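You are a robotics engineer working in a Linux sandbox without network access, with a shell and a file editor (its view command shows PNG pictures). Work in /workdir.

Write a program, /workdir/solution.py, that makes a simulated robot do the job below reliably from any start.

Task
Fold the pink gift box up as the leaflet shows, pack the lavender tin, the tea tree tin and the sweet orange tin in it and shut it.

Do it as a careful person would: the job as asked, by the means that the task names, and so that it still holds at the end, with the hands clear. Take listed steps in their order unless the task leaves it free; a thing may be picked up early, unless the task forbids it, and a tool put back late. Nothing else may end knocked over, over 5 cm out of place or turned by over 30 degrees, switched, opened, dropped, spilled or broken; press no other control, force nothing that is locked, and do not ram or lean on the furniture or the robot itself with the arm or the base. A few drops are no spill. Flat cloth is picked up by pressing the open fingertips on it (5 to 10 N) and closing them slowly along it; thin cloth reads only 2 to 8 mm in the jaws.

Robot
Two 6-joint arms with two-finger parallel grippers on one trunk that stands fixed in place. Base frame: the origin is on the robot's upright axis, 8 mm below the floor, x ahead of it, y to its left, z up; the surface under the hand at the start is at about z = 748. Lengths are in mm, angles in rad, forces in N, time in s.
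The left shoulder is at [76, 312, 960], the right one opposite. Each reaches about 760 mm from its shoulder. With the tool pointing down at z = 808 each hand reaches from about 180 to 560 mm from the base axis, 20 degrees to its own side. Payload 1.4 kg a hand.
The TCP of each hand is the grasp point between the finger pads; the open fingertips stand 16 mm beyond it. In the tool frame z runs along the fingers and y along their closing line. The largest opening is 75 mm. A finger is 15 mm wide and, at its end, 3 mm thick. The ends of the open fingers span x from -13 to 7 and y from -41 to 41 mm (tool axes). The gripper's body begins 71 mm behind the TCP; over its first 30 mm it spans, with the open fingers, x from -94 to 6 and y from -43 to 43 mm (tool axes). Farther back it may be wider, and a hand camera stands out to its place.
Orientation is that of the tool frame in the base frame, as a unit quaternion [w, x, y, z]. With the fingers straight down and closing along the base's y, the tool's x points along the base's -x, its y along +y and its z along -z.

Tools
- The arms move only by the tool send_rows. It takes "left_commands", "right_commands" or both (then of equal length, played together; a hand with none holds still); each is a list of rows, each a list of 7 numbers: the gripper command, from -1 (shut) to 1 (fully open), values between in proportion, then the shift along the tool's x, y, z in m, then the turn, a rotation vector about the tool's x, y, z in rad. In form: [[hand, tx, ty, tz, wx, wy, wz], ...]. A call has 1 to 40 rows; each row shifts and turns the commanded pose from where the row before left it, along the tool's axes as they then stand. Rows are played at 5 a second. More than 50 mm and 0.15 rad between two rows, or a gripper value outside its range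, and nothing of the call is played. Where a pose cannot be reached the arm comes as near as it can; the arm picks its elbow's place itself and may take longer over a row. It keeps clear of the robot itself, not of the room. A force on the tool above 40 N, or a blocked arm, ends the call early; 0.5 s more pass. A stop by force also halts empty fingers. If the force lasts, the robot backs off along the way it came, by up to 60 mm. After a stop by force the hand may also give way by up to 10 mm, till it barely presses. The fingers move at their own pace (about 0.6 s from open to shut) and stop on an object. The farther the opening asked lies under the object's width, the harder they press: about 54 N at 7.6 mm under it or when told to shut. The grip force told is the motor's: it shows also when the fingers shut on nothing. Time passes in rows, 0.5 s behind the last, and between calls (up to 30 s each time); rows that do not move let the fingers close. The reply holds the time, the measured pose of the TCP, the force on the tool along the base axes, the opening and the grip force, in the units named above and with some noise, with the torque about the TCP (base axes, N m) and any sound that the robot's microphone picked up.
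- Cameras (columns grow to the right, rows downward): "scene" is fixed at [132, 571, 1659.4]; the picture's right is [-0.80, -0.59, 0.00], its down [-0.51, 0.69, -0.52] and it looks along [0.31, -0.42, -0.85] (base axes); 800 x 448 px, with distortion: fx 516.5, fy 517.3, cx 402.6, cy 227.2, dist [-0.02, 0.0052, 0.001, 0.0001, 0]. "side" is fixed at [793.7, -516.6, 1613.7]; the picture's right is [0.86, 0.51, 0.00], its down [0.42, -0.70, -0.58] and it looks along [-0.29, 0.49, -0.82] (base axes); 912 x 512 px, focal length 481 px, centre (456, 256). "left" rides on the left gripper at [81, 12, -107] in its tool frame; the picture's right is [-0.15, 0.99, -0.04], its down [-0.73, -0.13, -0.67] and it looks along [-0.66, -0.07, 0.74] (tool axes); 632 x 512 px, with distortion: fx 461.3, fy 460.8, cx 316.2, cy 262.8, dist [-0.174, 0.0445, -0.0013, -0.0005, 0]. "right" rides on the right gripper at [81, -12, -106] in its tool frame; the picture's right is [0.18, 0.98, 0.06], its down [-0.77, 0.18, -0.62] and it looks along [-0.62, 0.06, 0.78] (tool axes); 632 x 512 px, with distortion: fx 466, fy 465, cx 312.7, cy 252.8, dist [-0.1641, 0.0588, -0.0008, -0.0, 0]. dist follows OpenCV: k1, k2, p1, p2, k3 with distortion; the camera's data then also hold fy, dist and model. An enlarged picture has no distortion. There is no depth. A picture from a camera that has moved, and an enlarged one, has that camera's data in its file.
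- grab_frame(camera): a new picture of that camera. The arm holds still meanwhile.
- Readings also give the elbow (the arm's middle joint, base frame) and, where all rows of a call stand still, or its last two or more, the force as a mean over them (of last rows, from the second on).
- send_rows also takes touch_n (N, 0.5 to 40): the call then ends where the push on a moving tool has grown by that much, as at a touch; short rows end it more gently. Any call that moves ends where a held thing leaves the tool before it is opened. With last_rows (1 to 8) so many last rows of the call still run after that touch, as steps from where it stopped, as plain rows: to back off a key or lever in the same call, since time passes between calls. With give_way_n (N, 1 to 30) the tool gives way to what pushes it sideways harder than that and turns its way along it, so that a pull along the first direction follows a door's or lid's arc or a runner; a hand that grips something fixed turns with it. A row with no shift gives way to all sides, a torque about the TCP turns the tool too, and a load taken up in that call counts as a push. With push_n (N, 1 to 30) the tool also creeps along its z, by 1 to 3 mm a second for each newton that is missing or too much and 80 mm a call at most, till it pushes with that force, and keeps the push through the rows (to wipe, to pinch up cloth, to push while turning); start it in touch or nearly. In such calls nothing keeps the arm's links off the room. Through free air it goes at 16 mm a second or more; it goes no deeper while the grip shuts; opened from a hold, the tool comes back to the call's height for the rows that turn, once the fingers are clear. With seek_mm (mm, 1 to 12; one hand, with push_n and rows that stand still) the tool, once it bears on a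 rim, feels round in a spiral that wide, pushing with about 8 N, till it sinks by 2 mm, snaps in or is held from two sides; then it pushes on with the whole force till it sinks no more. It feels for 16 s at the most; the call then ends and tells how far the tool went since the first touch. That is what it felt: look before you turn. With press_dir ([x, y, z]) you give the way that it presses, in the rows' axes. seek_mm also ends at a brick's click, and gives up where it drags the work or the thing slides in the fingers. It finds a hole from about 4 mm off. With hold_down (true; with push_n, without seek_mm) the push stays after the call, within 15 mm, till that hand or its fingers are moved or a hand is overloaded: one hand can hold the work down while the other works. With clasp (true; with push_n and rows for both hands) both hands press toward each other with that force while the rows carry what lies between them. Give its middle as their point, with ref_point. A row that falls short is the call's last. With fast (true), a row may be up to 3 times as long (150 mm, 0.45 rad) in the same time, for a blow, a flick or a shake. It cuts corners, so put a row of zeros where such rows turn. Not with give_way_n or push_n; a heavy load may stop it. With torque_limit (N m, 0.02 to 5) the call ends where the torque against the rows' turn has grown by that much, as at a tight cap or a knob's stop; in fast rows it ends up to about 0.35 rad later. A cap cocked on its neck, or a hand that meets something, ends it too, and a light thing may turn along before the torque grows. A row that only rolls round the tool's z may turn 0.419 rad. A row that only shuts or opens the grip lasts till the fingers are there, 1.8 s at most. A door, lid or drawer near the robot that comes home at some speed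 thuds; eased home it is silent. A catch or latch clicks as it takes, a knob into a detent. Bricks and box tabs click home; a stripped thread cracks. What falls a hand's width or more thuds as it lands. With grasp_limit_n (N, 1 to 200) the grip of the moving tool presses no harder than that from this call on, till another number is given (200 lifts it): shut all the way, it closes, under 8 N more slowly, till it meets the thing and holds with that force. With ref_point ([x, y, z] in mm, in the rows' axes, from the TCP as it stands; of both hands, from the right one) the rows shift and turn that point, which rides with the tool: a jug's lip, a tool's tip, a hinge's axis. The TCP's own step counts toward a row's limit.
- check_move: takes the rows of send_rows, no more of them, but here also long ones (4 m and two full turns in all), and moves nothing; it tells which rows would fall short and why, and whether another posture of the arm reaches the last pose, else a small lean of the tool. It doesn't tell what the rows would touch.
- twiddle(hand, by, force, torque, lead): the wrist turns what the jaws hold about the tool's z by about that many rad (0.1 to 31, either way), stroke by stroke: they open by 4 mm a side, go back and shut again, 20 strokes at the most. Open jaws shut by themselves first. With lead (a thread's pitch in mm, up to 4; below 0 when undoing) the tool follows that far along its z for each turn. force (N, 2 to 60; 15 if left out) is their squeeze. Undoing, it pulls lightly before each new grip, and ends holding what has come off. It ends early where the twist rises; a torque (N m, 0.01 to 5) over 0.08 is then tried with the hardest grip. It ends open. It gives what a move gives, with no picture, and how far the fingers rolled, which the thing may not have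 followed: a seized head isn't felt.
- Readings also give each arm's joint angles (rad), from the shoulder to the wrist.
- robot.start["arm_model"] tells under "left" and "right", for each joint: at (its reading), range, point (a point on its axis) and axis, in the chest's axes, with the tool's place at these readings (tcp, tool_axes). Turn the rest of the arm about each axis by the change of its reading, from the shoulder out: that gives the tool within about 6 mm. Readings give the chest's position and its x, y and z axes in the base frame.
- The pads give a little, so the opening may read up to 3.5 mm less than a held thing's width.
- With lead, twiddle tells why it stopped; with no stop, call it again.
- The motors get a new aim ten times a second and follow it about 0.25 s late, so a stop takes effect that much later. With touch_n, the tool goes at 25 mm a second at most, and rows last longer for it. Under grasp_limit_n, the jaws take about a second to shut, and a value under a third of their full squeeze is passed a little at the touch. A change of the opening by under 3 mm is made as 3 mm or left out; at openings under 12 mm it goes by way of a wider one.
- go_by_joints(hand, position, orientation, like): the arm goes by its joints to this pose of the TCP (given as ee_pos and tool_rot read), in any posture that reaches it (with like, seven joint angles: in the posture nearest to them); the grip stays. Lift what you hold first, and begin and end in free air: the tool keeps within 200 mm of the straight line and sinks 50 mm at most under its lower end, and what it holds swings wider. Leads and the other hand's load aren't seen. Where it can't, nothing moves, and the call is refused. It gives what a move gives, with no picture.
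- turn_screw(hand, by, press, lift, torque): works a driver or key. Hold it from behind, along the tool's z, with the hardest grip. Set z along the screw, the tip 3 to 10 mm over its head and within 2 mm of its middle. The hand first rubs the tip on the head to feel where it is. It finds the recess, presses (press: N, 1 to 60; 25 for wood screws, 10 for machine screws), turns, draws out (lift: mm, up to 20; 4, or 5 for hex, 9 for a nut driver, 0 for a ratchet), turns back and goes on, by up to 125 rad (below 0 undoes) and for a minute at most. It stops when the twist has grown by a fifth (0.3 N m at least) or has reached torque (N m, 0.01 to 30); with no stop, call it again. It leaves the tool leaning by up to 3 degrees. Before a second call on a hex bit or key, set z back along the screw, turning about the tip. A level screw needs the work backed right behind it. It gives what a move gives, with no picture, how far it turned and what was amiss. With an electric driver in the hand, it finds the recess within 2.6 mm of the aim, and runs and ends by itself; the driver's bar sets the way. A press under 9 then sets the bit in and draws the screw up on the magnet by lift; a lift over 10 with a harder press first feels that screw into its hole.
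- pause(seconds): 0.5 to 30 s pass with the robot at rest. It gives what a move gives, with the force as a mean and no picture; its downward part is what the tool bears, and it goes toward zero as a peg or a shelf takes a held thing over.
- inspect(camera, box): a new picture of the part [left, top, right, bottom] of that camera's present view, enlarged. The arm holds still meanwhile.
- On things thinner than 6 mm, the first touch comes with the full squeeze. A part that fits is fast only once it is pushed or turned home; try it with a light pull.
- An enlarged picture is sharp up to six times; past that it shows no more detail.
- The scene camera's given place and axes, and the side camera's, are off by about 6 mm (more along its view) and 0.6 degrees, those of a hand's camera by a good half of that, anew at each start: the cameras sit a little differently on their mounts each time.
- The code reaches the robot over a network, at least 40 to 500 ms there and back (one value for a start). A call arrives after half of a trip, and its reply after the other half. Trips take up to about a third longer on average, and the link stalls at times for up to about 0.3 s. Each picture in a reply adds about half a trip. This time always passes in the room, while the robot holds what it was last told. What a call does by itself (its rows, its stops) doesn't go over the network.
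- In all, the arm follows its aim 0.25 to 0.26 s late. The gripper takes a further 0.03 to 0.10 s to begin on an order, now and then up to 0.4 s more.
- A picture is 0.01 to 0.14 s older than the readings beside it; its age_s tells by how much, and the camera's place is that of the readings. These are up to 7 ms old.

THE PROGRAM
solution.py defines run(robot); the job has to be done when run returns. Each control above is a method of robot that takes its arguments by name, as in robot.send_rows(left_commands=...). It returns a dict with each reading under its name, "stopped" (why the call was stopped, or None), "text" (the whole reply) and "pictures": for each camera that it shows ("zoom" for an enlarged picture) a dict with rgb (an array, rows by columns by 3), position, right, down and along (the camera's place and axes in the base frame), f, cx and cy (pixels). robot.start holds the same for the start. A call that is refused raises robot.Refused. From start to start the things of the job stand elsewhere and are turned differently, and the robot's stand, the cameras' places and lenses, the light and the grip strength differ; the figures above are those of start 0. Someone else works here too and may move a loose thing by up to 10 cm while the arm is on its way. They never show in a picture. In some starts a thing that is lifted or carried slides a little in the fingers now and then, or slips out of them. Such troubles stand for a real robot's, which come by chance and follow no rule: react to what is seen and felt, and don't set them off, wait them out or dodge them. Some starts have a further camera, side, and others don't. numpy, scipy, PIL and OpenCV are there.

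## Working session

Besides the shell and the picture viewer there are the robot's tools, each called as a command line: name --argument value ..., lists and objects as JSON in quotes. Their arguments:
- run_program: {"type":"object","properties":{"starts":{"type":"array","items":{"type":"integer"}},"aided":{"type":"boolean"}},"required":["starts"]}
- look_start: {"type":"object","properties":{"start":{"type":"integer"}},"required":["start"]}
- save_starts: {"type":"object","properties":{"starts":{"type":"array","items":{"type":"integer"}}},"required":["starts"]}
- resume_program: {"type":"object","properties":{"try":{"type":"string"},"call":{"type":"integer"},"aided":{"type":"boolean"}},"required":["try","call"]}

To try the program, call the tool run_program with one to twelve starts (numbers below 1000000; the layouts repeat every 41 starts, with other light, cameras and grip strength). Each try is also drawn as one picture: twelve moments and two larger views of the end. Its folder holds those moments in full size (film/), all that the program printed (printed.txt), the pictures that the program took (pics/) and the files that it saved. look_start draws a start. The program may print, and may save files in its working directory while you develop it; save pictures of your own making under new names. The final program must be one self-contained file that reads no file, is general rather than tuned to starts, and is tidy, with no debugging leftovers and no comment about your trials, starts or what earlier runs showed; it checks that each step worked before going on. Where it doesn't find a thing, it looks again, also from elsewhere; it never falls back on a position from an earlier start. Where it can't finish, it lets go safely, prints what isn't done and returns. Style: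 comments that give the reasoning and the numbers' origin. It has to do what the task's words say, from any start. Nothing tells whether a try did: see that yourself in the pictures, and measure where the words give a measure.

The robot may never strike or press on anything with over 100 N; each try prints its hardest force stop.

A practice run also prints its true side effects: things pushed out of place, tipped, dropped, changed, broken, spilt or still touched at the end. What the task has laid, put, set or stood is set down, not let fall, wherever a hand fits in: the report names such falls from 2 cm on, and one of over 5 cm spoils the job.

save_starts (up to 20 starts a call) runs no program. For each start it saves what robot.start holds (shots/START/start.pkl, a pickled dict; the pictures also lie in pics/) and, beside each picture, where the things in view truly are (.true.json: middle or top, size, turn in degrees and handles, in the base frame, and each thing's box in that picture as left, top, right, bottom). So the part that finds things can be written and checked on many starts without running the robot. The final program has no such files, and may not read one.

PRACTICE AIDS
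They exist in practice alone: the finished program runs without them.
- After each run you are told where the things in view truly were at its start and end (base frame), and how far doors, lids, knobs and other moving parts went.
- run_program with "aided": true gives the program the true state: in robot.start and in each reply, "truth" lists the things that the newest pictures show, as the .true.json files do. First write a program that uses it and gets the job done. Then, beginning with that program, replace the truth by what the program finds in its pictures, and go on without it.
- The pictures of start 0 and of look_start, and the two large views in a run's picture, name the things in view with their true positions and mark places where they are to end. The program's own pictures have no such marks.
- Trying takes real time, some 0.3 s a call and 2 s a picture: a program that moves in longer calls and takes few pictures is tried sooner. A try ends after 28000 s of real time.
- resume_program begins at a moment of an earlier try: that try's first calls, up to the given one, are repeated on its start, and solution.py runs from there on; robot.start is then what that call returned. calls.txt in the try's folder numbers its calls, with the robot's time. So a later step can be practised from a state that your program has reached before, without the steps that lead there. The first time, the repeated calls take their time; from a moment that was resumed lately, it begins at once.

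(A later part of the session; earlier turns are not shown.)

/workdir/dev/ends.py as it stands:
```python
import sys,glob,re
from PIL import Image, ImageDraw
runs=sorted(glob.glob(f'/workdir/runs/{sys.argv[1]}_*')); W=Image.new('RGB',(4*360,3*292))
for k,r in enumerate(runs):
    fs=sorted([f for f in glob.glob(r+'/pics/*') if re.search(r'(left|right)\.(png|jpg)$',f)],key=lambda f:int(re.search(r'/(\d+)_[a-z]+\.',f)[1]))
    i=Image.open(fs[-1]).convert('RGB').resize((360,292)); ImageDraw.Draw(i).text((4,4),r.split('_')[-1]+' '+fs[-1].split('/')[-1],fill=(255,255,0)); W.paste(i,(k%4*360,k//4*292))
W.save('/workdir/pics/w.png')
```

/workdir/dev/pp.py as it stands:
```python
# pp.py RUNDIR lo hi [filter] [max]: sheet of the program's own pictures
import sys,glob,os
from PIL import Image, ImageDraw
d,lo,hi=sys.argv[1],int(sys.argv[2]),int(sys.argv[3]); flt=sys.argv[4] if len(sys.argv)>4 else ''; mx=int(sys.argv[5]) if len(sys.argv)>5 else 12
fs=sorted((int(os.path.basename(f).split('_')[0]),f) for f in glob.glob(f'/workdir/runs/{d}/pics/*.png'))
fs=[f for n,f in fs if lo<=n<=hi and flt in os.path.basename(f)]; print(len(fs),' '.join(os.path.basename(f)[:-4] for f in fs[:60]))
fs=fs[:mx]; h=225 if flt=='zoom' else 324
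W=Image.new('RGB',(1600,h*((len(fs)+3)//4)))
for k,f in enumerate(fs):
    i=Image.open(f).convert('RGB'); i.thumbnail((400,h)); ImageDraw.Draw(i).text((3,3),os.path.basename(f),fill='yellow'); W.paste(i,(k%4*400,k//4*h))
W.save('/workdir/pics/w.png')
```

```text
truly, parts that move: pink gift box right back ear turns from 90 (shut) to 0 (open) degrees: 0 at the start, -77.2 to 0.4 on the way, -40.5 at the end; pink gift box right side turns from 90 (shut) to 0 (open) degrees: 0 at the start, 0 to 161.9 on the way, 89 at the end; pink gift box back wall turns from 90 (shut) to 0 (open) degrees: -0 at the start, -0 to -0 on the way, -0 at the end; pink gift box right lid wing turns from 90 (shut) to 0 (open) degrees: 0 at the start, 0 to 0 on the way, 0 at the end; pink gift box right front ear turns from 90 (shut) to 0 (open) degrees: -0 at the start, -76.8 to 0.3 on the way, -40.1 at the end; pink gift box lid turns from 90 (shut) to 0 (open) degrees: -0 at the start, -0 to -0 on the way, 0 at the end; pink gift box front wall turns from 90 (shut) to 0 (open) degrees: -0 at the start, -0 to 0.3 on the way, -0 at the end; pink gift box wall top turns from 90 (shut) to 0 (open) degrees: -0 at the start, -0 to -0 on the way, -0 at the end
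Backing off: the box does not look as it should
Backing off: the box does not look as it should
Backing off: the box does not look as it should
Backing off: the box does not look as it should
Not done: folding the ears in, rolling the front wall in, folding the lid's wings and flap, raising the back wall, packing the tins, shutting the lid

start 1091: the program ran to its end; ended at 2501 s after 1464 calls; force stops 0; side effects: none; picture: runs/117_start1091/film.png
truly, at the start (base frame, mm): pink gift box middle [371.0, 14.0, 732.0], turned 177.0 degrees; lavender tin middle [300.0, 384.0, 744.0], turned 88.0 degrees; pink gift box inside top [371.0, 12.0, 734.0], turned 177.0 degrees; tea tree tin middle [468.0, 324.0, 744.0], turned 172.0 degrees; sweet orange tin middle [416.0, 361.0, 744.0], turned 35.0 degrees; pink gift box right side middle [250.0, 21.0, 732.0], turned to 0.0 degrees (shut 90.0, open 0.0); pink gift box right front ear middle [256.0, 108.0, 732.0], turned to -0.0 degrees (shut 90.0, open 0.0); pink gift box right back ear middle [245.0, -64.0, 732.0], turned to 0.0 degrees (shut 90.0, open 0.0); pink gift box front wall middle [376.0, 99.0, 732.0], turned to -0.0 degrees (shut 90.0, open 0.0); pink gift box back wall middle [366.0, -72.0, 732.0], turned to -0.0 degrees (shut 90.0, open 0.0); pink gift box wall top middle [378.0, 126.0, 732.0], turned to -0.0 degrees (shut 90.0, open 0.0); tin tray middle [405.0, 354.0, 736.0], turned -98.0 degrees; pink gift box inner wall middle [379.0, 153.0, 732.0], turned to -0.0 degrees (shut 90.0, open 0.0); pink gift box right lid wing middle [251.0, -149.0, 732.0], turned to 0.0 degrees (shut 90.0, open 0.0); pink gift box lid middle [361.0, -152.0, 732.0], turned to -0.0 degrees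 (shut 90.0, open 0.0); pink gift box left side middle [491.0, 6.0, 732.0], turned to 0.0 degrees (shut 90.0, open 0.0)
truly, at the end (base frame, mm): pink gift box middle [384.0, -134.0, 732.0], turned 178.0 degrees; lavender tin middle [443.0, -139.0, 742.0], turned -123.0 degrees; pink gift box inside top [384.0, -136.0, 734.0], turned 178.0 degrees; tea tree tin middle [328.0, -134.0, 742.0], turned -131.0 degrees; sweet orange tin middle [387.0, -136.0, 742.0], turned 121.0 degrees; tin tray middle [405.0, 354.0, 736.0], turned -98.0 degrees; pink gift box right back ear middle [313.0, -190.0, 756.0], turned to 89.4 degrees (shut 90.0, open 0.0); pink gift box back wall middle [382.0, -197.0, 757.0], turned to 87.4 degrees (shut 90.0, open 0.0); pink gift box lid middle [384.0, -141.0, 780.0], turned to 92.7 degrees (shut 90.0, open 0.0); pink gift box left back ear middle [452.0, -195.0, 756.0], turned to 89.4 degrees (shut 90.0, open 0.0); pink gift box right lid wing middle [293.0, -135.0, 763.0], turned to 94.4 degrees (shut 90.0, open 0.0); pink gift box right side middle [288.0, -131.0, 757.0], turned to 90.2 degrees (shut 90.0, open 0.0); pink gift box left lid wing middle [476.0, -141.0, 763.0], turned to 91.4 degrees (shut 90.0, open 0.0); pink gift box wall top middle [386.0, -76.0, 781.0], turned to 88.3 degrees (shut 90.0, open 0.0); pink gift box left side middle [480.0, -137.0, 757.0], turned to 90.5 degrees (shut 90.0, open 0.0); pink gift box lid flap middle [386.0, -84.0, 761.0], turned to 86.9 degrees (shut 90.0, open 0.0)
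truly, parts that move: pink gift box right side turns from 90 (shut) to 0 (open) degrees: 0 at the start, 0 to 158.5 on the way, 90.2 at the end; pink gift box right front ear turns from 90 (shut) to 0 (open) degrees: -0 at the start, -69.4 to 136.3 on the way, 89.6 at the end; pink gift box right back ear turns from 90 (shut) to 0 (open) degrees: 0 at the start, -69.4 to 157.2 on the way, 89.4 at the end; pink gift box front wall turns from 90 (shut) to 0 (open) degrees: -0 at the start, -2.9 to 91 on the way, 89.4 at the end; pink gift box back wall turns from 90 (shut) to 0 (open) degrees: -0 at the start, -1.9 to 90.6 on the way, 87.4 at the end; pink gift box wall top turns from 90 (shut) to 0 (open) degrees: -0 at the start, -0.1 to 97.5 on the way, 88.3 at the end; pink gift box inner wall turns from 90 (shut) to 0 (open) degrees: -0 at the start, -0 to 109.6 on the way, 90.8 at the end; pink gift box right lid wing turns from 90 (shut) to 0 (open) degrees: 0 at the start, 0 to 161 on the way, 94.4 at the end
Backing off: the lavender tin is not where it was
Backing off: the lavender tin is not where it was
The box is folded, packed and shut.

start 1092: the program ran to its end; ended at 2082 s after 1349 calls; force stops 0; side effects: none; picture: runs/117_start1092/film.png
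truly, at the start (base frame, mm): pink gift box middle [472.0, -34.0, 749.0], turned -162.0 degrees; lavender tin middle [446.0, 315.0, 761.0], turned -82.0 degrees; pink gift box inside top [472.0, -36.0, 750.0], turned -162.0 degrees; tea tree tin middle [356.0, 269.0, 761.0], turned -174.0 degrees; sweet orange tin middle [519.0, 314.0, 761.0], turned -32.0 degrees; pink gift box right front ear middle [330.0, 11.0, 749.0], turned to -0.0 degrees (shut 90.0, open 0.0); pink gift box right side middle [357.0, -72.0, 749.0], turned to 0.0 degrees (shut 90.0, open 0.0); pink gift box front wall middle [445.0, 47.0, 749.0], turned to -0.0 degrees (shut 90.0, open 0.0); pink gift box right back ear middle [384.0, -153.0, 749.0], turned to 0.0 degrees (shut 90.0, open 0.0); pink gift box wall top middle [436.0, 73.0, 749.0], turned to -0.0 degrees (shut 90.0, open 0.0); pink gift box inner wall middle [428.0, 99.0, 749.0], turned to -0.0 degrees (shut 90.0, open 0.0); pink gift box back wall middle [499.0, -116.0, 749.0], turned to -0.0 degrees (shut 90.0, open 0.0); pink gift box right lid wing middle [421.0, -229.0, 749.0], turned to 0.0 degrees (shut 90.0, open 0.0); pink gift box left front ear middle [558.0, 87.0, 749.0], turned to -0.0 degrees (shut 90.0, open 0.0); pink gift box lid middle [524.0, -192.0, 749.0], turned to -0.0 degrees (shut 90.0, open 0.0); pink gift box left side middle [586.0, 4.0, 749.0], turned to 0.0 degrees (shut 90.0, open 0.0)
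truly, at the end (base frame, mm): pink gift box middle [394.0, -30.0, 749.0], turned -179.0 degrees; lavender tin middle [453.0, -34.0, 759.0], turned -64.0 degrees; pink gift box inside top [394.0, -32.0, 750.0], turned -179.0 degrees; tea tree tin middle [339.0, -36.0, 759.0], turned -69.0 degrees; sweet orange tin middle [396.0, -36.0, 759.0], turned 57.0 degrees; tin tray middle [456.0, 297.0, 753.0], turned 116.0 degrees; pink gift box right back ear middle [326.0, -90.0, 773.0], turned to 89.4 degrees (shut 90.0, open 0.0); pink gift box back wall middle [395.0, -93.0, 773.0], turned to 87.2 degrees (shut 90.0, open 0.0); pink gift box left back ear middle [465.0, -87.0, 773.0], turned to 89.4 degrees (shut 90.0, open 0.0); pink gift box lid middle [394.0, -38.0, 799.0], turned to 91.2 degrees (shut 90.0, open 0.0); pink gift box right lid wing middle [303.0, -36.0, 781.0], turned to 92.4 degrees (shut 90.0, open 0.0); pink gift box wall top middle [393.0, 28.0, 797.0], turned to 85.6 degrees (shut 90.0, open 0.0); pink gift box right side middle [298.0, -32.0, 773.0], turned to 90.1 degrees (shut 90.0, open 0.0); pink gift box right front ear middle [325.0, 27.0, 773.0], turned to 89.6 degrees (shut 90.0, open 0.0); pink gift box front wall middle [393.0, 32.0, 773.0], turned to 89.4 degrees (shut 90.0, open 0.0); pink gift box inner wall middle [393.0, 24.0, 774.0], turned to 93.5 degrees (shut 90.0, open 0.0)
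truly, parts that move: pink gift box right front ear turns from 90 (shut) to 0 (open) degrees: -0 at the start, -46.1 to 147.8 on the way, 89.6 at the end; pink gift box right side turns from 90 (shut) to 0 (open) degrees: 0 at the start, 0 to 153 on the way, 90.1 at the end; pink gift box front wall turns from 90 (shut) to 0 (open) degrees: -0 at the start, -1.8 to 90.6 on the way, 89.4 at the end; pink gift box right back ear turns from 90 (shut) to 0 (open) degrees: 0 at the start, -46.5 to 147.1 on the way, 89.4 at the end; pink gift box wall top turns from 90 (shut) to 0 (open) degrees: -0 at the start, -0.1 to 97.8 on the way, 85.6 at the end; pink gift box inner wall turns from 90 (shut) to 0 (open) degrees: -0 at the start, -0 to 109.3 on the way, 93.5 at the end; pink gift box back wall turns from 90 (shut) to 0 (open) degrees: -0 at the start, -1.8 to 90.6 on the way, 87.2 at the end; pink gift box right lid wing turns from 90 (shut) to 0 (open) degrees: 0 at the start, 0 to 158.8 on the way, 92.4 at the end
The box is folded, packed and shut.

start 1094: the program ran to its end; ended at 2082 s after 1319 calls; force stops 0; side effects: none; picture: runs/117_start1094/film.png
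truly, at the start (base frame, mm): pink gift box middle [373.0, -198.0, 750.0], turned -162.0 degrees; lavender tin middle [467.0, 31.0, 762.0], turned -159.0 degrees; pink gift box inside top [373.0, -200.0, 752.0], turned -162.0 degrees; tea tree tin middle [439.0, 204.0, 762.0], turned 34.0 degrees; sweet orange tin middle [467.0, 113.0, 762.0], turned -27.0 degrees; pink gift box right front ear middle [231.0, -154.0, 750.0], turned to -0.0 degrees (shut 90.0, open 0.0); pink gift box front wall middle [346.0, -117.0, 750.0], turned to -0.0 degrees (shut 90.0, open 0.0); pink gift box right side middle [258.0, -237.0, 750.0], turned to 0.0 degrees (shut 90.0, open 0.0); pink gift box wall top middle [337.0, -91.0, 750.0], turned to -0.0 degrees (shut 90.0, open 0.0); pink gift box inner wall middle [329.0, -66.0, 750.0], turned to -0.0 degrees (shut 90.0, open 0.0); pink gift box right back ear middle [285.0, -317.0, 750.0], turned to 0.0 degrees (shut 90.0, open 0.0); pink gift box back wall middle [400.0, -280.0, 750.0], turned to -0.0 degrees (shut 90.0, open 0.0); pink gift box left front ear middle [460.0, -77.0, 750.0], turned to -0.0 degrees (shut 90.0, open 0.0); pink gift box left side middle [487.0, -160.0, 750.0], turned to 0.0 degrees (shut 90.0, open 0.0); pink gift box right lid wing middle [322.0, -393.0, 750.0], turned to 0.0 degrees (shut 90.0, open 0.0); pink gift box lid middle [425.0, -356.0, 750.0], turned to -0.0 degrees (shut 90.0, open 0.0)
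truly, at the end (base frame, mm): pink gift box middle [390.0, -117.0, 750.0], turned 177.0 degrees; lavender tin middle [444.0, -125.0, 760.0], turned 141.0 degrees; pink gift box inside top [390.0, -119.0, 752.0], turned 177.0 degrees; tea tree tin middle [335.0, -119.0, 760.0], turned 66.0 degrees; sweet orange tin middle [392.0, -121.0, 760.0], turned 95.0 degrees; pink gift box right back ear middle [317.0, -172.0, 774.0], turned to 89.4 degrees (shut 90.0, open 0.0); pink gift box back wall middle [386.0, -180.0, 775.0], turned to 87.2 degrees (shut 90.0, open 0.0); pink gift box lid middle [389.0, -125.0, 801.0], turned to 90.5 degrees (shut 90.0, open 0.0); pink gift box left back ear middle [456.0, -179.0, 775.0], turned to 89.4 degrees (shut 90.0, open 0.0); pink gift box right lid wing middle [298.0, -116.0, 783.0], turned to 90.1 degrees (shut 90.0, open 0.0); pink gift box right side middle [293.0, -112.0, 775.0], turned to 89.9 degrees (shut 90.0, open 0.0); pink gift box left lid wing middle [482.0, -126.0, 783.0], turned to 88.5 degrees (shut 90.0, open 0.0); pink gift box left side middle [486.0, -122.0, 775.0], turned to 89.3 degrees (shut 90.0, open 0.0); tin tray middle [468.0, 134.0, 754.0], turned 10.0 degrees; pink gift box wall top middle [393.0, -59.0, 799.0], turned to 88.6 degrees (shut 90.0, open 0.0); pink gift box lid flap middle [392.0, -67.0, 783.0], turned to 88.7 degrees (shut 90.0, open 0.0)
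truly, parts that move: pink gift box right front ear turns from 90 (shut) to 0 (open) degrees: -0 at the start, -42.8 to 138.3 on the way, 89.6 at the end; pink gift box front wall turns from 90 (shut) to 0 (open) degrees: -0 at the start, -2.5 to 90.8 on the way, 89.4 at the end; pink gift box right side turns from 90 (shut) to 0 (open) degrees: 0 at the start, 0 to 152.5 on the way, 89.9 at the end; pink gift box wall top turns from 90 (shut) to 0 (open) degrees: -0 at the start, -0.1 to 98.7 on the way, 88.6 at the end; pink gift box inner wall turns from 90 (shut) to 0 (open) degrees: -0 at the start, -0 to 110.5 on the way, 90.5 at the end; pink gift box right back ear turns from 90 (shut) to 0 (open) degrees: 0 at the start, -43 to 137.5 on the way, 89.4 at the end; pink gift box back wall turns from 90 (shut) to 0 (open) degrees: -0 at the start, -0.3 to 90.5 on the way, 87.2 at the end; pink gift box left front ear turns from 90 (shut) to 0 (open) degrees: -0 at the start, -18.2 to 148.5 on the way, 89.6 at the end
The box is folded, packed and shut.

start 1095: the program ran to its end; ended at 2533 s after 1352 calls; force stops 0; side effects: none; picture: runs/117_start1095/film.png
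truly, at the start (base frame, mm): pink gift box middle [396.0, -225.0, 736.0], turned 162.0 degrees; lavender tin middle [366.0, 203.0, 748.0], turned -3.0 degrees; pink gift box inside top [395.0, -226.0, 738.0], turned 162.0 degrees; tea tree tin middle [339.0, 34.0, 748.0], turned -95.0 degrees; sweet orange tin middle [356.0, 94.0, 748.0], turned -16.0 degrees; tin tray middle [365.0, 111.0, 740.0], turned 169.0 degrees; pink gift box right side middle [281.0, -187.0, 736.0], turned to 0.0 degrees (shut 90.0, open 0.0); pink gift box right back ear middle [255.0, -268.0, 736.0], turned to 0.0 degrees (shut 90.0, open 0.0); pink gift box back wall middle [369.0, -306.0, 736.0], turned to -0.0 degrees (shut 90.0, open 0.0); pink gift box right front ear middle [309.0, -104.0, 736.0], turned to -0.0 degrees (shut 90.0, open 0.0); pink gift box right lid wing middle [239.0, -351.0, 736.0], turned to 0.0 degrees (shut 90.0, open 0.0); pink gift box front wall middle [423.0, -143.0, 736.0], turned to -0.0 degrees (shut 90.0, open 0.0); pink gift box lid middle [344.0, -383.0, 736.0], turned to -0.0 degrees (shut 90.0, open 0.0); pink gift box wall top middle [432.0, -117.0, 736.0], turned to -0.0 degrees (shut 90.0, open 0.0); pink gift box inner wall middle [440.0, -92.0, 736.0], turned to -0.0 degrees (shut 90.0, open 0.0); pink gift box left side middle [511.0, -263.0, 736.0], turned to 0.0 degrees (shut 90.0, open 0.0)
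truly, at the end (base frame, mm): pink gift box middle [381.0, -131.0, 736.0], turned 178.0 degrees; lavender tin middle [437.0, -136.0, 746.0], turned -37.0 degrees; pink gift box inside top [380.0, -132.0, 738.0], turned 178.0 degrees; tea tree tin middle [323.0, -134.0, 746.0], turned 171.0 degrees; sweet orange tin middle [381.0, -136.0, 746.0], turned 33.0 degrees; pink gift box right back ear middle [309.0, -186.0, 760.0], turned to 89.4 degrees (shut 90.0, open 0.0); pink gift box back wall middle [378.0, -193.0, 760.0], turned to 87.3 degrees (shut 90.0, open 0.0); pink gift box lid middle [380.0, -138.0, 784.0], turned to 92.4 degrees (shut 90.0, open 0.0); pink gift box left back ear middle [448.0, -192.0, 760.0], turned to 89.4 degrees (shut 90.0, open 0.0); pink gift box right lid wing middle [289.0, -131.0, 767.0], turned to 91.3 degrees (shut 90.0, open 0.0); pink gift box right side middle [284.0, -127.0, 760.0], turned to 90.0 degrees (shut 90.0, open 0.0); tin tray middle [365.0, 110.0, 740.0], turned 169.0 degrees; pink gift box left lid wing middle [471.0, -139.0, 767.0], turned to 93.3 degrees (shut 90.0, open 0.0); pink gift box left side middle [477.0, -135.0, 760.0], turned to 89.7 degrees (shut 90.0, open 0.0); pink gift box wall top middle [383.0, -72.0, 784.0], turned to 90.1 degrees (shut 90.0, open 0.0); pink gift box lid flap middle [383.0, -80.0, 765.0], turned to 87.2 degrees (shut 90.0, open 0.0)
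truly, parts that move: pink gift box right side turns from 90 (shut) to 0 (open) degrees: 0 at the start, 0 to 157 on the way, 90 at the end; pink gift box right back ear turns from 90 (shut) to 0 (open) degrees: 0 at the start, -58.5 to 136.8 on the way, 89.4 at the end; pink gift box back wall turns from 90 (shut) to 0 (open) degrees: -0 at the start, -0.6 to 90.6 on the way, 87.3 at the end; pink gift box right front ear turns from 90 (shut) to 0 (open) degrees: -0 at the start, -58.2 to 136.6 on the way, 89.6 at the end; pink gift box right lid wing turns from 90 (shut) to 0 (open) degrees: 0 at the start, 0 to 160.6 on the way, 91.3 at the end; pink gift box front wall turns from 90 (shut) to 0 (open) degrees: -0 at the start, -3 to 91.2 on the way, 89.4 at the end; pink gift box lid turns from 90 (shut) to 0 (open) degrees: -0 at the start, -0.1 to 92.8 on the way, 92.4 at the end; pink gift box wall top turns from 90 (shut) to 0 (open) degrees: -0 at the start, -0.1 to 94 on the way, 90.1 at the end
The box is folded, packed and shut.

start 1096: the program ran to its end; ended at 3212 s after 1911 calls; force stops 0; side effects: none; picture: runs/117_start1096/film.png
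truly, at the start (base frame, mm): pink gift box middle [514.0, 38.0, 747.0], turned -155.0 degrees; lavender tin middle [613.0, 450.0, 759.0], turned 21.0 degrees; pink gift box inside top [515.0, 36.0, 748.0], turned -155.0 degrees; tea tree tin middle [558.0, 360.0, 759.0], turned 95.0 degrees; sweet orange tin middle [488.0, 320.0, 759.0], turned -29.0 degrees; pink gift box right side middle [405.0, -14.0, 747.0], turned to 0.0 degrees (shut 90.0, open 0.0); pink gift box right front ear middle [368.0, 65.0, 747.0], turned to -0.0 degrees (shut 90.0, open 0.0); pink gift box right back ear middle [442.0, -91.0, 747.0], turned to 0.0 degrees (shut 90.0, open 0.0); pink gift box right lid wing middle [487.0, -162.0, 747.0], turned to 0.0 degrees (shut 90.0, open 0.0); pink gift box front wall middle [478.0, 115.0, 747.0], turned to -0.0 degrees (shut 90.0, open 0.0); pink gift box wall top middle [466.0, 140.0, 747.0], turned to -0.0 degrees (shut 90.0, open 0.0); pink gift box inner wall middle [455.0, 164.0, 747.0], turned to -0.0 degrees (shut 90.0, open 0.0); pink gift box back wall middle [551.0, -40.0, 747.0], turned to -0.0 degrees (shut 90.0, open 0.0); pink gift box lid middle [585.0, -113.0, 747.0], turned to -0.0 degrees (shut 90.0, open 0.0); tin tray middle [566.0, 383.0, 751.0], turned 127.0 degrees; pink gift box left side middle [624.0, 89.0, 747.0], turned to 0.0 degrees (shut 90.0, open 0.0)
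truly, at the end (base frame, mm): pink gift box middle [440.0, -58.0, 747.0], turned 179.0 degrees; lavender tin middle [498.0, -64.0, 757.0], turned -120.0 degrees; pink gift box inside top [440.0, -60.0, 748.0], turned 179.0 degrees; tea tree tin middle [379.0, -58.0, 757.0], turned 145.0 degrees; sweet orange tin middle [441.0, -60.0, 757.0], turned -16.0 degrees; tin tray middle [566.0, 383.0, 751.0], turned 127.0 degrees; pink gift box right back ear middle [369.0, -115.0, 771.0], turned to 89.4 degrees (shut 90.0, open 0.0); pink gift box back wall middle [438.0, -121.0, 771.0], turned to 87.2 degrees (shut 90.0, open 0.0); pink gift box right lid wing middle [348.0, -60.0, 780.0], turned to 92.5 degrees (shut 90.0, open 0.0); pink gift box lid middle [440.0, -66.0, 797.0], turned to 90.6 degrees (shut 90.0, open 0.0); pink gift box right side middle [343.0, -56.0, 771.0], turned to 89.3 degrees (shut 90.0, open 0.0); pink gift box left back ear middle [508.0, -118.0, 771.0], turned to 89.4 degrees (shut 90.0, open 0.0); pink gift box right front ear middle [374.0, 2.0, 771.0], turned to 89.6 degrees (shut 90.0, open 0.0); pink gift box left lid wing middle [531.0, -64.0, 780.0], turned to 92.7 degrees (shut 90.0, open 0.0)
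truly, parts that move: pink gift box right side turns from 90 (shut) to 0 (open) degrees: 0 at the start, 0 to 138.4 on the way, 89.3 at the end; pink gift box right front ear turns from 90 (shut) to 0 (open) degrees: -0 at the start, -5.4 to 139.5 on the way, 89.6 at the end; pink gift box right back ear turns from 90 (shut) to 0 (open) degrees: 0 at the start, -5.6 to 140 on the way, 89.4 at the end; pink gift box right lid wing turns from 90 (shut) to 0 (open) degrees: 0 at the start, 0 to 159.3 on the way, 92.5 at the end; pink gift box front wall turns from 90 (shut) to 0 (open) degrees: -0 at the start, -2 to 92.4 on the way, 89.4 at the end; pink gift box wall top turns from 90 (shut) to 0 (open) degrees: -0 at the start, -0.1 to 97.2 on the way, 84.3 at the end; pink gift box inner wall turns from 90 (shut) to 0 (open) degrees: -0 at the start, -0 to 110.2 on the way, 94.8 at the end; pink gift box back wall turns from 90 (shut) to 0 (open) degrees: -0 at the start, -1 to 90.6 on the way, 87.2 at the end
Backing off: the left hand cannot reach along its way
Backing off: the left hand cannot reach along its way
Backing off: the left hand cannot reach along its way
Backing off: the left hand cannot reach along its way
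Backing off: the side- does not stay up
Backing off: the hands have no room for that
Backing off: the hands have no room for that
Backing off: the hands have no room for that
Backing off: the left hand has met something
The box is folded, packed and shut.

start 1102: the program ran to its end; ended at 2649 s after 1358 calls; force stops 0; side effects: none; picture: runs/117_start1102/film.png
truly, at the start (base frame, mm): pink gift box middle [400.0, 86.0, 750.0], turned -170.0 degrees; lavender tin middle [434.0, 403.0, 762.0], turned -77.0 degrees; pink gift box inside top [401.0, 84.0, 751.0], turned -170.0 degrees; tea tree tin middle [335.0, 493.0, 762.0], turned -117.0 degrees; sweet orange tin middle [495.0, 360.0, 762.0], turned 137.0 degrees; pink gift box right back ear middle [296.0, -18.0, 750.0], turned to 0.0 degrees (shut 90.0, open 0.0); pink gift box right side middle [281.0, 66.0, 750.0], turned to 0.0 degrees (shut 90.0, open 0.0); pink gift box right lid wing middle [320.0, -99.0, 750.0], turned to 0.0 degrees (shut 90.0, open 0.0); pink gift box back wall middle [415.0, 1.0, 750.0], turned to -0.0 degrees (shut 90.0, open 0.0); pink gift box right front ear middle [267.0, 152.0, 750.0], turned to -0.0 degrees (shut 90.0, open 0.0); pink gift box lid middle [428.0, -78.0, 750.0], turned to -0.0 degrees (shut 90.0, open 0.0); tin tray middle [414.0, 414.0, 754.0], turned -129.0 degrees; pink gift box front wall middle [386.0, 170.0, 750.0], turned to -0.0 degrees (shut 90.0, open 0.0); pink gift box inner wall middle [377.0, 224.0, 750.0], turned to -0.0 degrees (shut 90.0, open 0.0); pink gift box wall top middle [382.0, 197.0, 750.0], turned to -0.0 degrees (shut 90.0, open 0.0); pink gift box lid flap middle [441.0, -153.0, 750.0], turned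 to 0.0 degrees (shut 90.0, open 0.0)
truly, at the end (base frame, mm): pink gift box middle [394.0, -129.0, 750.0], turned 178.0 degrees; lavender tin middle [450.0, -132.0, 760.0], turned 165.0 degrees; pink gift box inside top [394.0, -130.0, 751.0], turned 178.0 degrees; tea tree tin middle [338.0, -131.0, 760.0], turned -104.0 degrees; sweet orange tin middle [394.0, -132.0, 760.0], turned 62.0 degrees; tin tray middle [414.0, 414.0, 754.0], turned -129.0 degrees; pink gift box right back ear middle [323.0, -185.0, 774.0], turned to 89.4 degrees (shut 90.0, open 0.0); pink gift box back wall middle [392.0, -191.0, 774.0], turned to 87.2 degrees (shut 90.0, open 0.0); pink gift box lid middle [394.0, -136.0, 800.0], turned to 90.5 degrees (shut 90.0, open 0.0); pink gift box right lid wing middle [303.0, -130.0, 783.0], turned to 91.8 degrees (shut 90.0, open 0.0); pink gift box left back ear middle [462.0, -189.0, 774.0], turned to 89.4 degrees (shut 90.0, open 0.0); pink gift box right side middle [298.0, -126.0, 774.0], turned to 90.0 degrees (shut 90.0, open 0.0); pink gift box left lid wing middle [485.0, -135.0, 783.0], turned to 92.5 degrees (shut 90.0, open 0.0); pink gift box wall top middle [396.0, -70.0, 798.0], turned to 87.1 degrees (shut 90.0, open 0.0); pink gift box left side middle [491.0, -132.0, 774.0], turned to 89.3 degrees (shut 90.0, open 0.0); pink gift box lid flap middle [396.0, -79.0, 783.0], turned to 88.8 degrees (shut 90.0, open 0.0)
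truly, parts that move: pink gift box right back ear turns from 90 (shut) to 0 (open) degrees: 0 at the start, -43.9 to 137.1 on the way, 89.4 at the end; pink gift box right side turns from 90 (shut) to 0 (open) degrees: 0 at the start, 0 to 152.4 on the way, 90 at the end; pink gift box right lid wing turns from 90 (shut) to 0 (open) degrees: 0 at the start, 0 to 160.9 on the way, 91.8 at the end; pink gift box back wall turns from 90 (shut) to 0 (open) degrees: -0 at the start, -2.1 to 90.6 on the way, 87.2 at the end; pink gift box right front ear turns from 90 (shut) to 0 (open) degrees: -0 at the start, -43.5 to 147.5 on the way, 89.6 at the end; pink gift box lid turns from 90 (shut) to 0 (open) degrees: -0 at the start, -0.4 to 91 on the way, 90.5 at the end; pink gift box front wall turns from 90 (shut) to 0 (open) degrees: -0 at the start, -1.3 to 90.7 on the way, 89.4 at the end; pink gift box inner wall turns from 90 (shut) to 0 (open) degrees: -0 at the start, -0 to 109.3 on the way, 92 at the end
The box is folded, packed and shut.

start 1103: the program ran to its end; ended at 2331 s after 1361 calls; force stops 0; side effects: none; picture: runs/117_start1103/film.png
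truly, at the start (base frame, mm): pink gift box middle [386.0, -89.0, 741.0], turned 175.0 degrees; lavender tin middle [459.0, 243.0, 753.0], turned -97.0 degrees; pink gift box inside top [386.0, -91.0, 743.0], turned 175.0 degrees; tea tree tin middle [510.0, 206.0, 753.0], turned -7.0 degrees; sweet orange tin middle [397.0, 324.0, 753.0], turned -56.0 degrees; pink gift box right side middle [266.0, -79.0, 741.0], turned to 0.0 degrees (shut 90.0, open 0.0); tin tray middle [466.0, 252.0, 745.0], turned -141.0 degrees; pink gift box right front ear middle [274.0, 8.0, 741.0], turned to -0.0 degrees (shut 90.0, open 0.0); pink gift box right back ear middle [259.0, -163.0, 741.0], turned to 0.0 degrees (shut 90.0, open 0.0); pink gift box inner wall middle [399.0, 50.0, 741.0], turned to -0.0 degrees (shut 90.0, open 0.0); pink gift box front wall middle [394.0, -4.0, 741.0], turned to -0.0 degrees (shut 90.0, open 0.0); pink gift box wall top middle [396.0, 24.0, 741.0], turned to -0.0 degrees (shut 90.0, open 0.0); pink gift box back wall middle [379.0, -175.0, 741.0], turned to -0.0 degrees (shut 90.0, open 0.0); pink gift box right lid wing middle [262.0, -248.0, 741.0], turned to 0.0 degrees (shut 90.0, open 0.0); pink gift box lid middle [372.0, -255.0, 741.0], turned to -0.0 degrees (shut 90.0, open 0.0); pink gift box left side middle [507.0, -100.0, 741.0], turned to 0.0 degrees (shut 90.0, open 0.0)
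truly, at the end (base frame, mm): pink gift box middle [381.0, -75.0, 741.0], turned 178.0 degrees; lavender tin middle [435.0, -81.0, 751.0], turned 151.0 degrees; pink gift box inside top [381.0, -77.0, 743.0], turned 178.0 degrees; tea tree tin middle [325.0, -77.0, 751.0], turned 100.0 degrees; sweet orange tin middle [383.0, -79.0, 751.0], turned -6.0 degrees; tin tray middle [466.0, 252.0, 745.0], turned -141.0 degrees; pink gift box right back ear middle [309.0, -130.0, 765.0], turned to 89.4 degrees (shut 90.0, open 0.0); pink gift box back wall middle [379.0, -138.0, 766.0], turned to 87.2 degrees (shut 90.0, open 0.0); pink gift box left back ear middle [449.0, -136.0, 766.0], turned to 89.4 degrees (shut 90.0, open 0.0); pink gift box lid middle [381.0, -82.0, 791.0], turned to 91.0 degrees (shut 90.0, open 0.0); pink gift box right lid wing middle [290.0, -75.0, 774.0], turned to 91.1 degrees (shut 90.0, open 0.0); pink gift box right side middle [285.0, -71.0, 766.0], turned to 89.9 degrees (shut 90.0, open 0.0); pink gift box left lid wing middle [472.0, -83.0, 774.0], turned to 92.4 degrees (shut 90.0, open 0.0); pink gift box left side middle [478.0, -79.0, 766.0], turned to 89.4 degrees (shut 90.0, open 0.0); pink gift box wall top middle [384.0, -16.0, 790.0], turned to 86.0 degrees (shut 90.0, open 0.0); pink gift box lid flap middle [384.0, -25.0, 773.0], turned to 88.3 degrees (shut 90.0, open 0.0)
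truly, parts that move: pink gift box right side turns from 90 (shut) to 0 (open) degrees: 0 at the start, 0 to 151.9 on the way, 89.9 at the end; pink gift box right front ear turns from 90 (shut) to 0 (open) degrees: -0 at the start, -40.7 to 147.4 on the way, 89.6 at the end; pink gift box right back ear turns from 90 (shut) to 0 (open) degrees: 0 at the start, -41.1 to 147.1 on the way, 89.4 at the end; pink gift box inner wall turns from 90 (shut) to 0 (open) degrees: -0 at the start, -0 to 109.7 on the way, 93.1 at the end; pink gift box front wall turns from 90 (shut) to 0 (open) degrees: -0 at the start, -2.9 to 90.5 on the way, 89.4 at the end; pink gift box wall top turns from 90 (shut) to 0 (open) degrees: -0 at the start, -0 to 97.8 on the way, 86 at the end; pink gift box back wall turns from 90 (shut) to 0 (open) degrees: -0 at the start, -1.1 to 90.6 on the way, 87.2 at the end; pink gift box right lid wing turns from 90 (shut) to 0 (open) degrees: 0 at the start, 0 to 156.9 on the way, 91.1 at the end
The box is folded, packed and shut.

start 1075: the program ran to its end; ended at 2492 s after 1516 calls; force stops 0; side effects: none; picture: runs/117_start1075/film.png
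truly, at the start (base frame, mm): pink gift box middle [321.0, -173.0, 743.0], turned 148.0 degrees; lavender tin middle [477.0, 78.0, 755.0], turned 115.0 degrees; pink gift box inside top [320.0, -175.0, 745.0], turned 148.0 degrees; tea tree tin middle [333.0, 97.0, 755.0], turned 82.0 degrees; sweet orange tin middle [414.0, 80.0, 755.0], turned 57.0 degrees; pink gift box back wall middle [275.0, -246.0, 743.0], turned to -0.0 degrees (shut 90.0, open 0.0); pink gift box left side middle [423.0, -237.0, 743.0], turned to 0.0 degrees (shut 90.0, open 0.0); pink gift box left back ear middle [378.0, -309.0, 743.0], turned to 0.0 degrees (shut 90.0, open 0.0); pink gift box front wall middle [366.0, -101.0, 743.0], turned to -0.0 degrees (shut 90.0, open 0.0); pink gift box wall top middle [381.0, -77.0, 743.0], turned to -0.0 degrees (shut 90.0, open 0.0); pink gift box left front ear middle [469.0, -163.0, 743.0], turned to -0.0 degrees (shut 90.0, open 0.0); pink gift box lid middle [233.0, -315.0, 743.0], turned to -0.0 degrees (shut 90.0, open 0.0); pink gift box right side middle [218.0, -110.0, 743.0], turned to 0.0 degrees (shut 90.0, open 0.0); tin tray middle [401.0, 87.0, 747.0], turned -102.0 degrees; pink gift box right back ear middle [173.0, -182.0, 743.0], turned to 0.0 degrees (shut 90.0, open 0.0); pink gift box left lid wing middle [325.0, -375.0, 743.0], turned to 0.0 degrees (shut 90.0, open 0.0)
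truly, at the end (base frame, mm): pink gift box middle [383.0, -165.0, 743.0], turned 177.0 degrees; lavender tin middle [440.0, -174.0, 753.0], turned 81.0 degrees; pink gift box inside top [383.0, -167.0, 745.0], turned 177.0 degrees; tea tree tin middle [327.0, -169.0, 753.0], turned 105.0 degrees; sweet orange tin middle [383.0, -171.0, 753.0], turned 113.0 degrees; pink gift box right back ear middle [310.0, -220.0, 767.0], turned to 89.4 degrees (shut 90.0, open 0.0); pink gift box back wall middle [380.0, -228.0, 767.0], turned to 87.3 degrees (shut 90.0, open 0.0); pink gift box lid middle [382.0, -173.0, 792.0], turned to 92.3 degrees (shut 90.0, open 0.0); pink gift box left back ear middle [449.0, -227.0, 767.0], turned to 89.4 degrees (shut 90.0, open 0.0); pink gift box right lid wing middle [291.0, -165.0, 774.0], turned to 91.5 degrees (shut 90.0, open 0.0); pink gift box right side middle [286.0, -161.0, 767.0], turned to 90.1 degrees (shut 90.0, open 0.0); pink gift box left lid wing middle [473.0, -174.0, 774.0], turned to 93.5 degrees (shut 90.0, open 0.0); pink gift box wall top middle [386.0, -107.0, 791.0], turned to 89.0 degrees (shut 90.0, open 0.0); pink gift box left side middle [479.0, -170.0, 767.0], turned to 90.1 degrees (shut 90.0, open 0.0); pink gift box lid flap middle [385.0, -115.0, 772.0], turned to 87.3 degrees (shut 90.0, open 0.0); pink gift box right front ear middle [318.0, -104.0, 767.0], turned to 89.6 degrees (shut 90.0, open 0.0)
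truly, parts that move: pink gift box back wall turns from 90 (shut) to 0 (open) degrees: -0 at the start, -0.7 to 90.5 on the way, 87.3 at the end; pink gift box left side turns from 90 (shut) to 0 (open) degrees: 0 at the start, 0 to 155.3 on the way, 90.1 at the end; pink gift box left back ear turns from 90 (shut) to 0 (open) degrees: 0 at the start, -55.1 to 136.9 on the way, 89.4 at the end; pink gift box front wall turns from 90 (shut) to 0 (open) degrees: -0 at the start, -2.3 to 91.3 on the way, 89.4 at the end; pink gift box wall top turns from 90 (shut) to 0 (open) degrees: -0 at the start, -0.1 to 97.2 on the way, 89 at the end; pink gift box left front ear turns from 90 (shut) to 0 (open) degrees: -0 at the start, -54.8 to 147 on the way, 89.6 at the end; pink gift box lid turns from 90 (shut) to 0 (open) degrees: -0 at the start, -0.1 to 92.8 on the way, 92.3 at the end; pink gift box right side turns from 90 (shut) to 0 (open) degrees: 0 at the start, 0 to 159.9 on the way, 90.1 at the end
The box is folded, packed and shut.

start 1079: the program ran to its end; ended at 3153 s after 1649 calls; force stops 0; side effects: none; picture: runs/117_start1079/film.png
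truly, at the start (base frame, mm): pink gift box middle [339.0, -30.0, 748.0], turned 175.0 degrees; lavender tin middle [376.0, 262.0, 760.0], turned 176.0 degrees; pink gift box inside top [339.0, -32.0, 749.0], turned 175.0 degrees; tea tree tin middle [330.0, 328.0, 760.0], turned -95.0 degrees; sweet orange tin middle [330.0, 430.0, 760.0], turned 76.0 degrees; pink gift box right side middle [219.0, -21.0, 748.0], turned to 0.0 degrees (shut 90.0, open 0.0); pink gift box right front ear middle [226.0, 66.0, 748.0], turned to -0.0 degrees (shut 90.0, open 0.0); pink gift box front wall middle [346.0, 55.0, 748.0], turned to -0.0 degrees (shut 90.0, open 0.0); tin tray middle [355.0, 331.0, 752.0], turned 7.0 degrees; pink gift box wall top middle [348.0, 82.0, 748.0], turned to -0.0 degrees (shut 90.0, open 0.0); pink gift box right back ear middle [212.0, -106.0, 748.0], turned to 0.0 degrees (shut 90.0, open 0.0); pink gift box inner wall middle [350.0, 109.0, 748.0], turned to -0.0 degrees (shut 90.0, open 0.0); pink gift box back wall middle [332.0, -116.0, 748.0], turned to -0.0 degrees (shut 90.0, open 0.0); pink gift box left side middle [459.0, -40.0, 748.0], turned to 0.0 degrees (shut 90.0, open 0.0); pink gift box left front ear middle [466.0, 47.0, 748.0], turned to -0.0 degrees (shut 90.0, open 0.0); pink gift box right lid wing middle [217.0, -190.0, 748.0], turned to 0.0 degrees (shut 90.0, open 0.0)
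truly, at the end (base frame, mm): pink gift box middle [390.0, -101.0, 748.0], turned 179.0 degrees; lavender tin middle [448.0, -106.0, 758.0], turned -86.0 degrees; pink gift box inside top [390.0, -103.0, 749.0], turned 179.0 degrees; tea tree tin middle [335.0, -104.0, 758.0], turned -81.0 degrees; sweet orange tin middle [388.0, -107.0, 758.0], turned -110.0 degrees; tin tray middle [355.0, 331.0, 752.0], turned 7.0 degrees; pink gift box right back ear middle [319.0, -158.0, 772.0], turned to 89.4 degrees (shut 90.0, open 0.0); pink gift box back wall middle [388.0, -164.0, 772.0], turned to 87.2 degrees (shut 90.0, open 0.0); pink gift box lid middle [390.0, -108.0, 798.0], turned to 90.7 degrees (shut 90.0, open 0.0); pink gift box left back ear middle [458.0, -161.0, 772.0], turned to 89.4 degrees (shut 90.0, open 0.0); pink gift box right lid wing middle [297.0, -103.0, 780.0], turned to 89.6 degrees (shut 90.0, open 0.0); pink gift box right side middle [293.0, -99.0, 772.0], turned to 89.9 degrees (shut 90.0, open 0.0); pink gift box left lid wing middle [479.0, -107.0, 781.0], turned to 99.2 degrees (shut 90.0, open 0.0); box leaflet middle [669.0, 367.0, 879.0], turned -80.0 degrees; pink gift box left side middle [486.0, -103.0, 772.0], turned to 89.3 degrees (shut 90.0, open 0.0); pink gift box wall top middle [391.0, -43.0, 796.0], turned to 85.4 degrees (shut 90.0, open 0.0)
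truly, parts that move: pink gift box right side turns from 90 (shut) to 0 (open) degrees: 0 at the start, 0 to 150.1 on the way, 89.9 at the end; pink gift box right front ear turns from 90 (shut) to 0 (open) degrees: -0 at the start, -41.3 to 137.7 on the way, 89.6 at the end; pink gift box front wall turns from 90 (shut) to 0 (open) degrees: -0 at the start, -1.7 to 90.6 on the way, 89.4 at the end; pink gift box wall top turns from 90 (shut) to 0 (open) degrees: -0 at the start, -0.1 to 98.1 on the way, 85.4 at the end; pink gift box right back ear turns from 90 (shut) to 0 (open) degrees: 0 at the start, -41.2 to 147.6 on the way, 89.4 at the end; pink gift box inner wall turns from 90 (shut) to 0 (open) degrees: -0 at the start, -0 to 109.9 on the way, 93.7 at the end; pink gift box back wall turns from 90 (shut) to 0 (open) degrees: -0 at the start, -0.5 to 90.6 on the way, 87.2 at the end; pink gift box left side turns from 90 (shut) to 0 (open) degrees: 0 at the start, 0 to 146.5 on the way, 89.3 at the end
Backing off: the lavender tin is not where it was
The box is folded, packed and shut.
```

```bash
cd /workdir && cmp solution.py dev/final_115.py && echo same; python3 dev/ends.py 117 && cp pics/w.png pics/ends117.png; python3 dev/pp.py 117_start1089 280 600 t.png 12; grep -n "does not look as it should" -B48 -A6 src/55_look.py | cut -c1-140
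```

```text
same
34 282_right 288_right 294_right 315_right 321_right 328_right 343_right 351_right 354_right 361_right 370_right 375_right 380_right 391_right 400_right 403_right 407_right 415_right 418_right 427_right 440_right 449_right 452_right 456_right 463_right 466_right 475_right 488_right 497_right 500_right 504_right 511_right 514_right 522_right
115-        yield look_at(rig, arm, np.array([x, y, rig.belief.table()]), 400)
116-
117-
118-def search_box(rig):
119-    """Find the box with the fixed camera, or else by looking over the table with the hands."""
120-    for arm in rig.arms.values():
121-        park(rig, arm)
122-    if not (find_box(rig.view("scene")) or any(map(find_box, sweep(rig)))):
123-        raise Failed("the box is nowhere to be seen")
124-
125-
126-def observe(rig):
127-    """Look the box over until its place and all its creases are known."""
128-    belief, postures = rig.belief, []
129-    known, outcomes = belief.snapshot(), belief.outcomes
130-    for attempt in range(5):
131-        unsure = [name for name, spread in belief.spreads().items()
132-                  if spread > LOOSE or any(name in outcome for outcome in belief.outcomes[1:])]
133-        target = sum(card.min(0) + card.max(0) for card in (belief.card(), belief.card(unsure or NAMES))) / 4
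134-        arm = min(rig.arms.values(), key=lambda arm: np.linalg.norm(arm.chain.base - target))
135-        park(rig, rig.other(arm))
136-        views = []
137-        for _ in range(2 if unsure else 1):     # a panel that is seen edge-on hardly shows
138-            views.append(look_at(rig, arm, target, 370, shun=postures))
139-            postures.append(arm.goal)
140-        views.append(close_up(rig, target))
141-        if SHUT in outcomes and any(map(find_tins, views)):
142-            outcomes = belief.outcomes = [AJAR]     # open or shut, the walls have the same outline; the tins tell
143-        if not recognise(views):
144-            belief.restore(known)           # whatever an earlier round has made of it was a mistake
145-            belief.outcomes = outcomes
146-            if attempt > 1 or not find_box(*views):
147-                belief.doubt(belief.folded(), 15)
148-                if not find_box(*views):
149-                    search_box(rig)
150-        elif attempt < 2 and misplaced(views):
151-            belief.doubt(misplaced(views), 20)
152-        elif attempt > 0 or max(belief.spreads().values()) < LOOSE:
153-            for name, spread in belief.spreads().items():
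154-                if spread > LOOSE:          # hidden from all sides
155-                    belief.expect(name, belief.angles()[name], 3)
156-            if front_stands(belief) and inner_height(belief) > 15:
157-                belief.assume(caught(90))   # pink on pink, the inner wall hardly shows; but only it holds the front up
158-            if rig.set_down:
159-                belief.tins.update(find_tins(views[0]))
160-            return
161-    belief.restore(known)
162-    belief.outcomes = outcomes
163:    raise Failed("the box does not look as it should")
164-
165-
166-def survey(rig):
167-    """Learn both arms' errors from pictures of the flat blank, whose shape is known, and map the table."""
168-    belief, views = rig.belief, []
169-    for arm in rig.arms.values():
```

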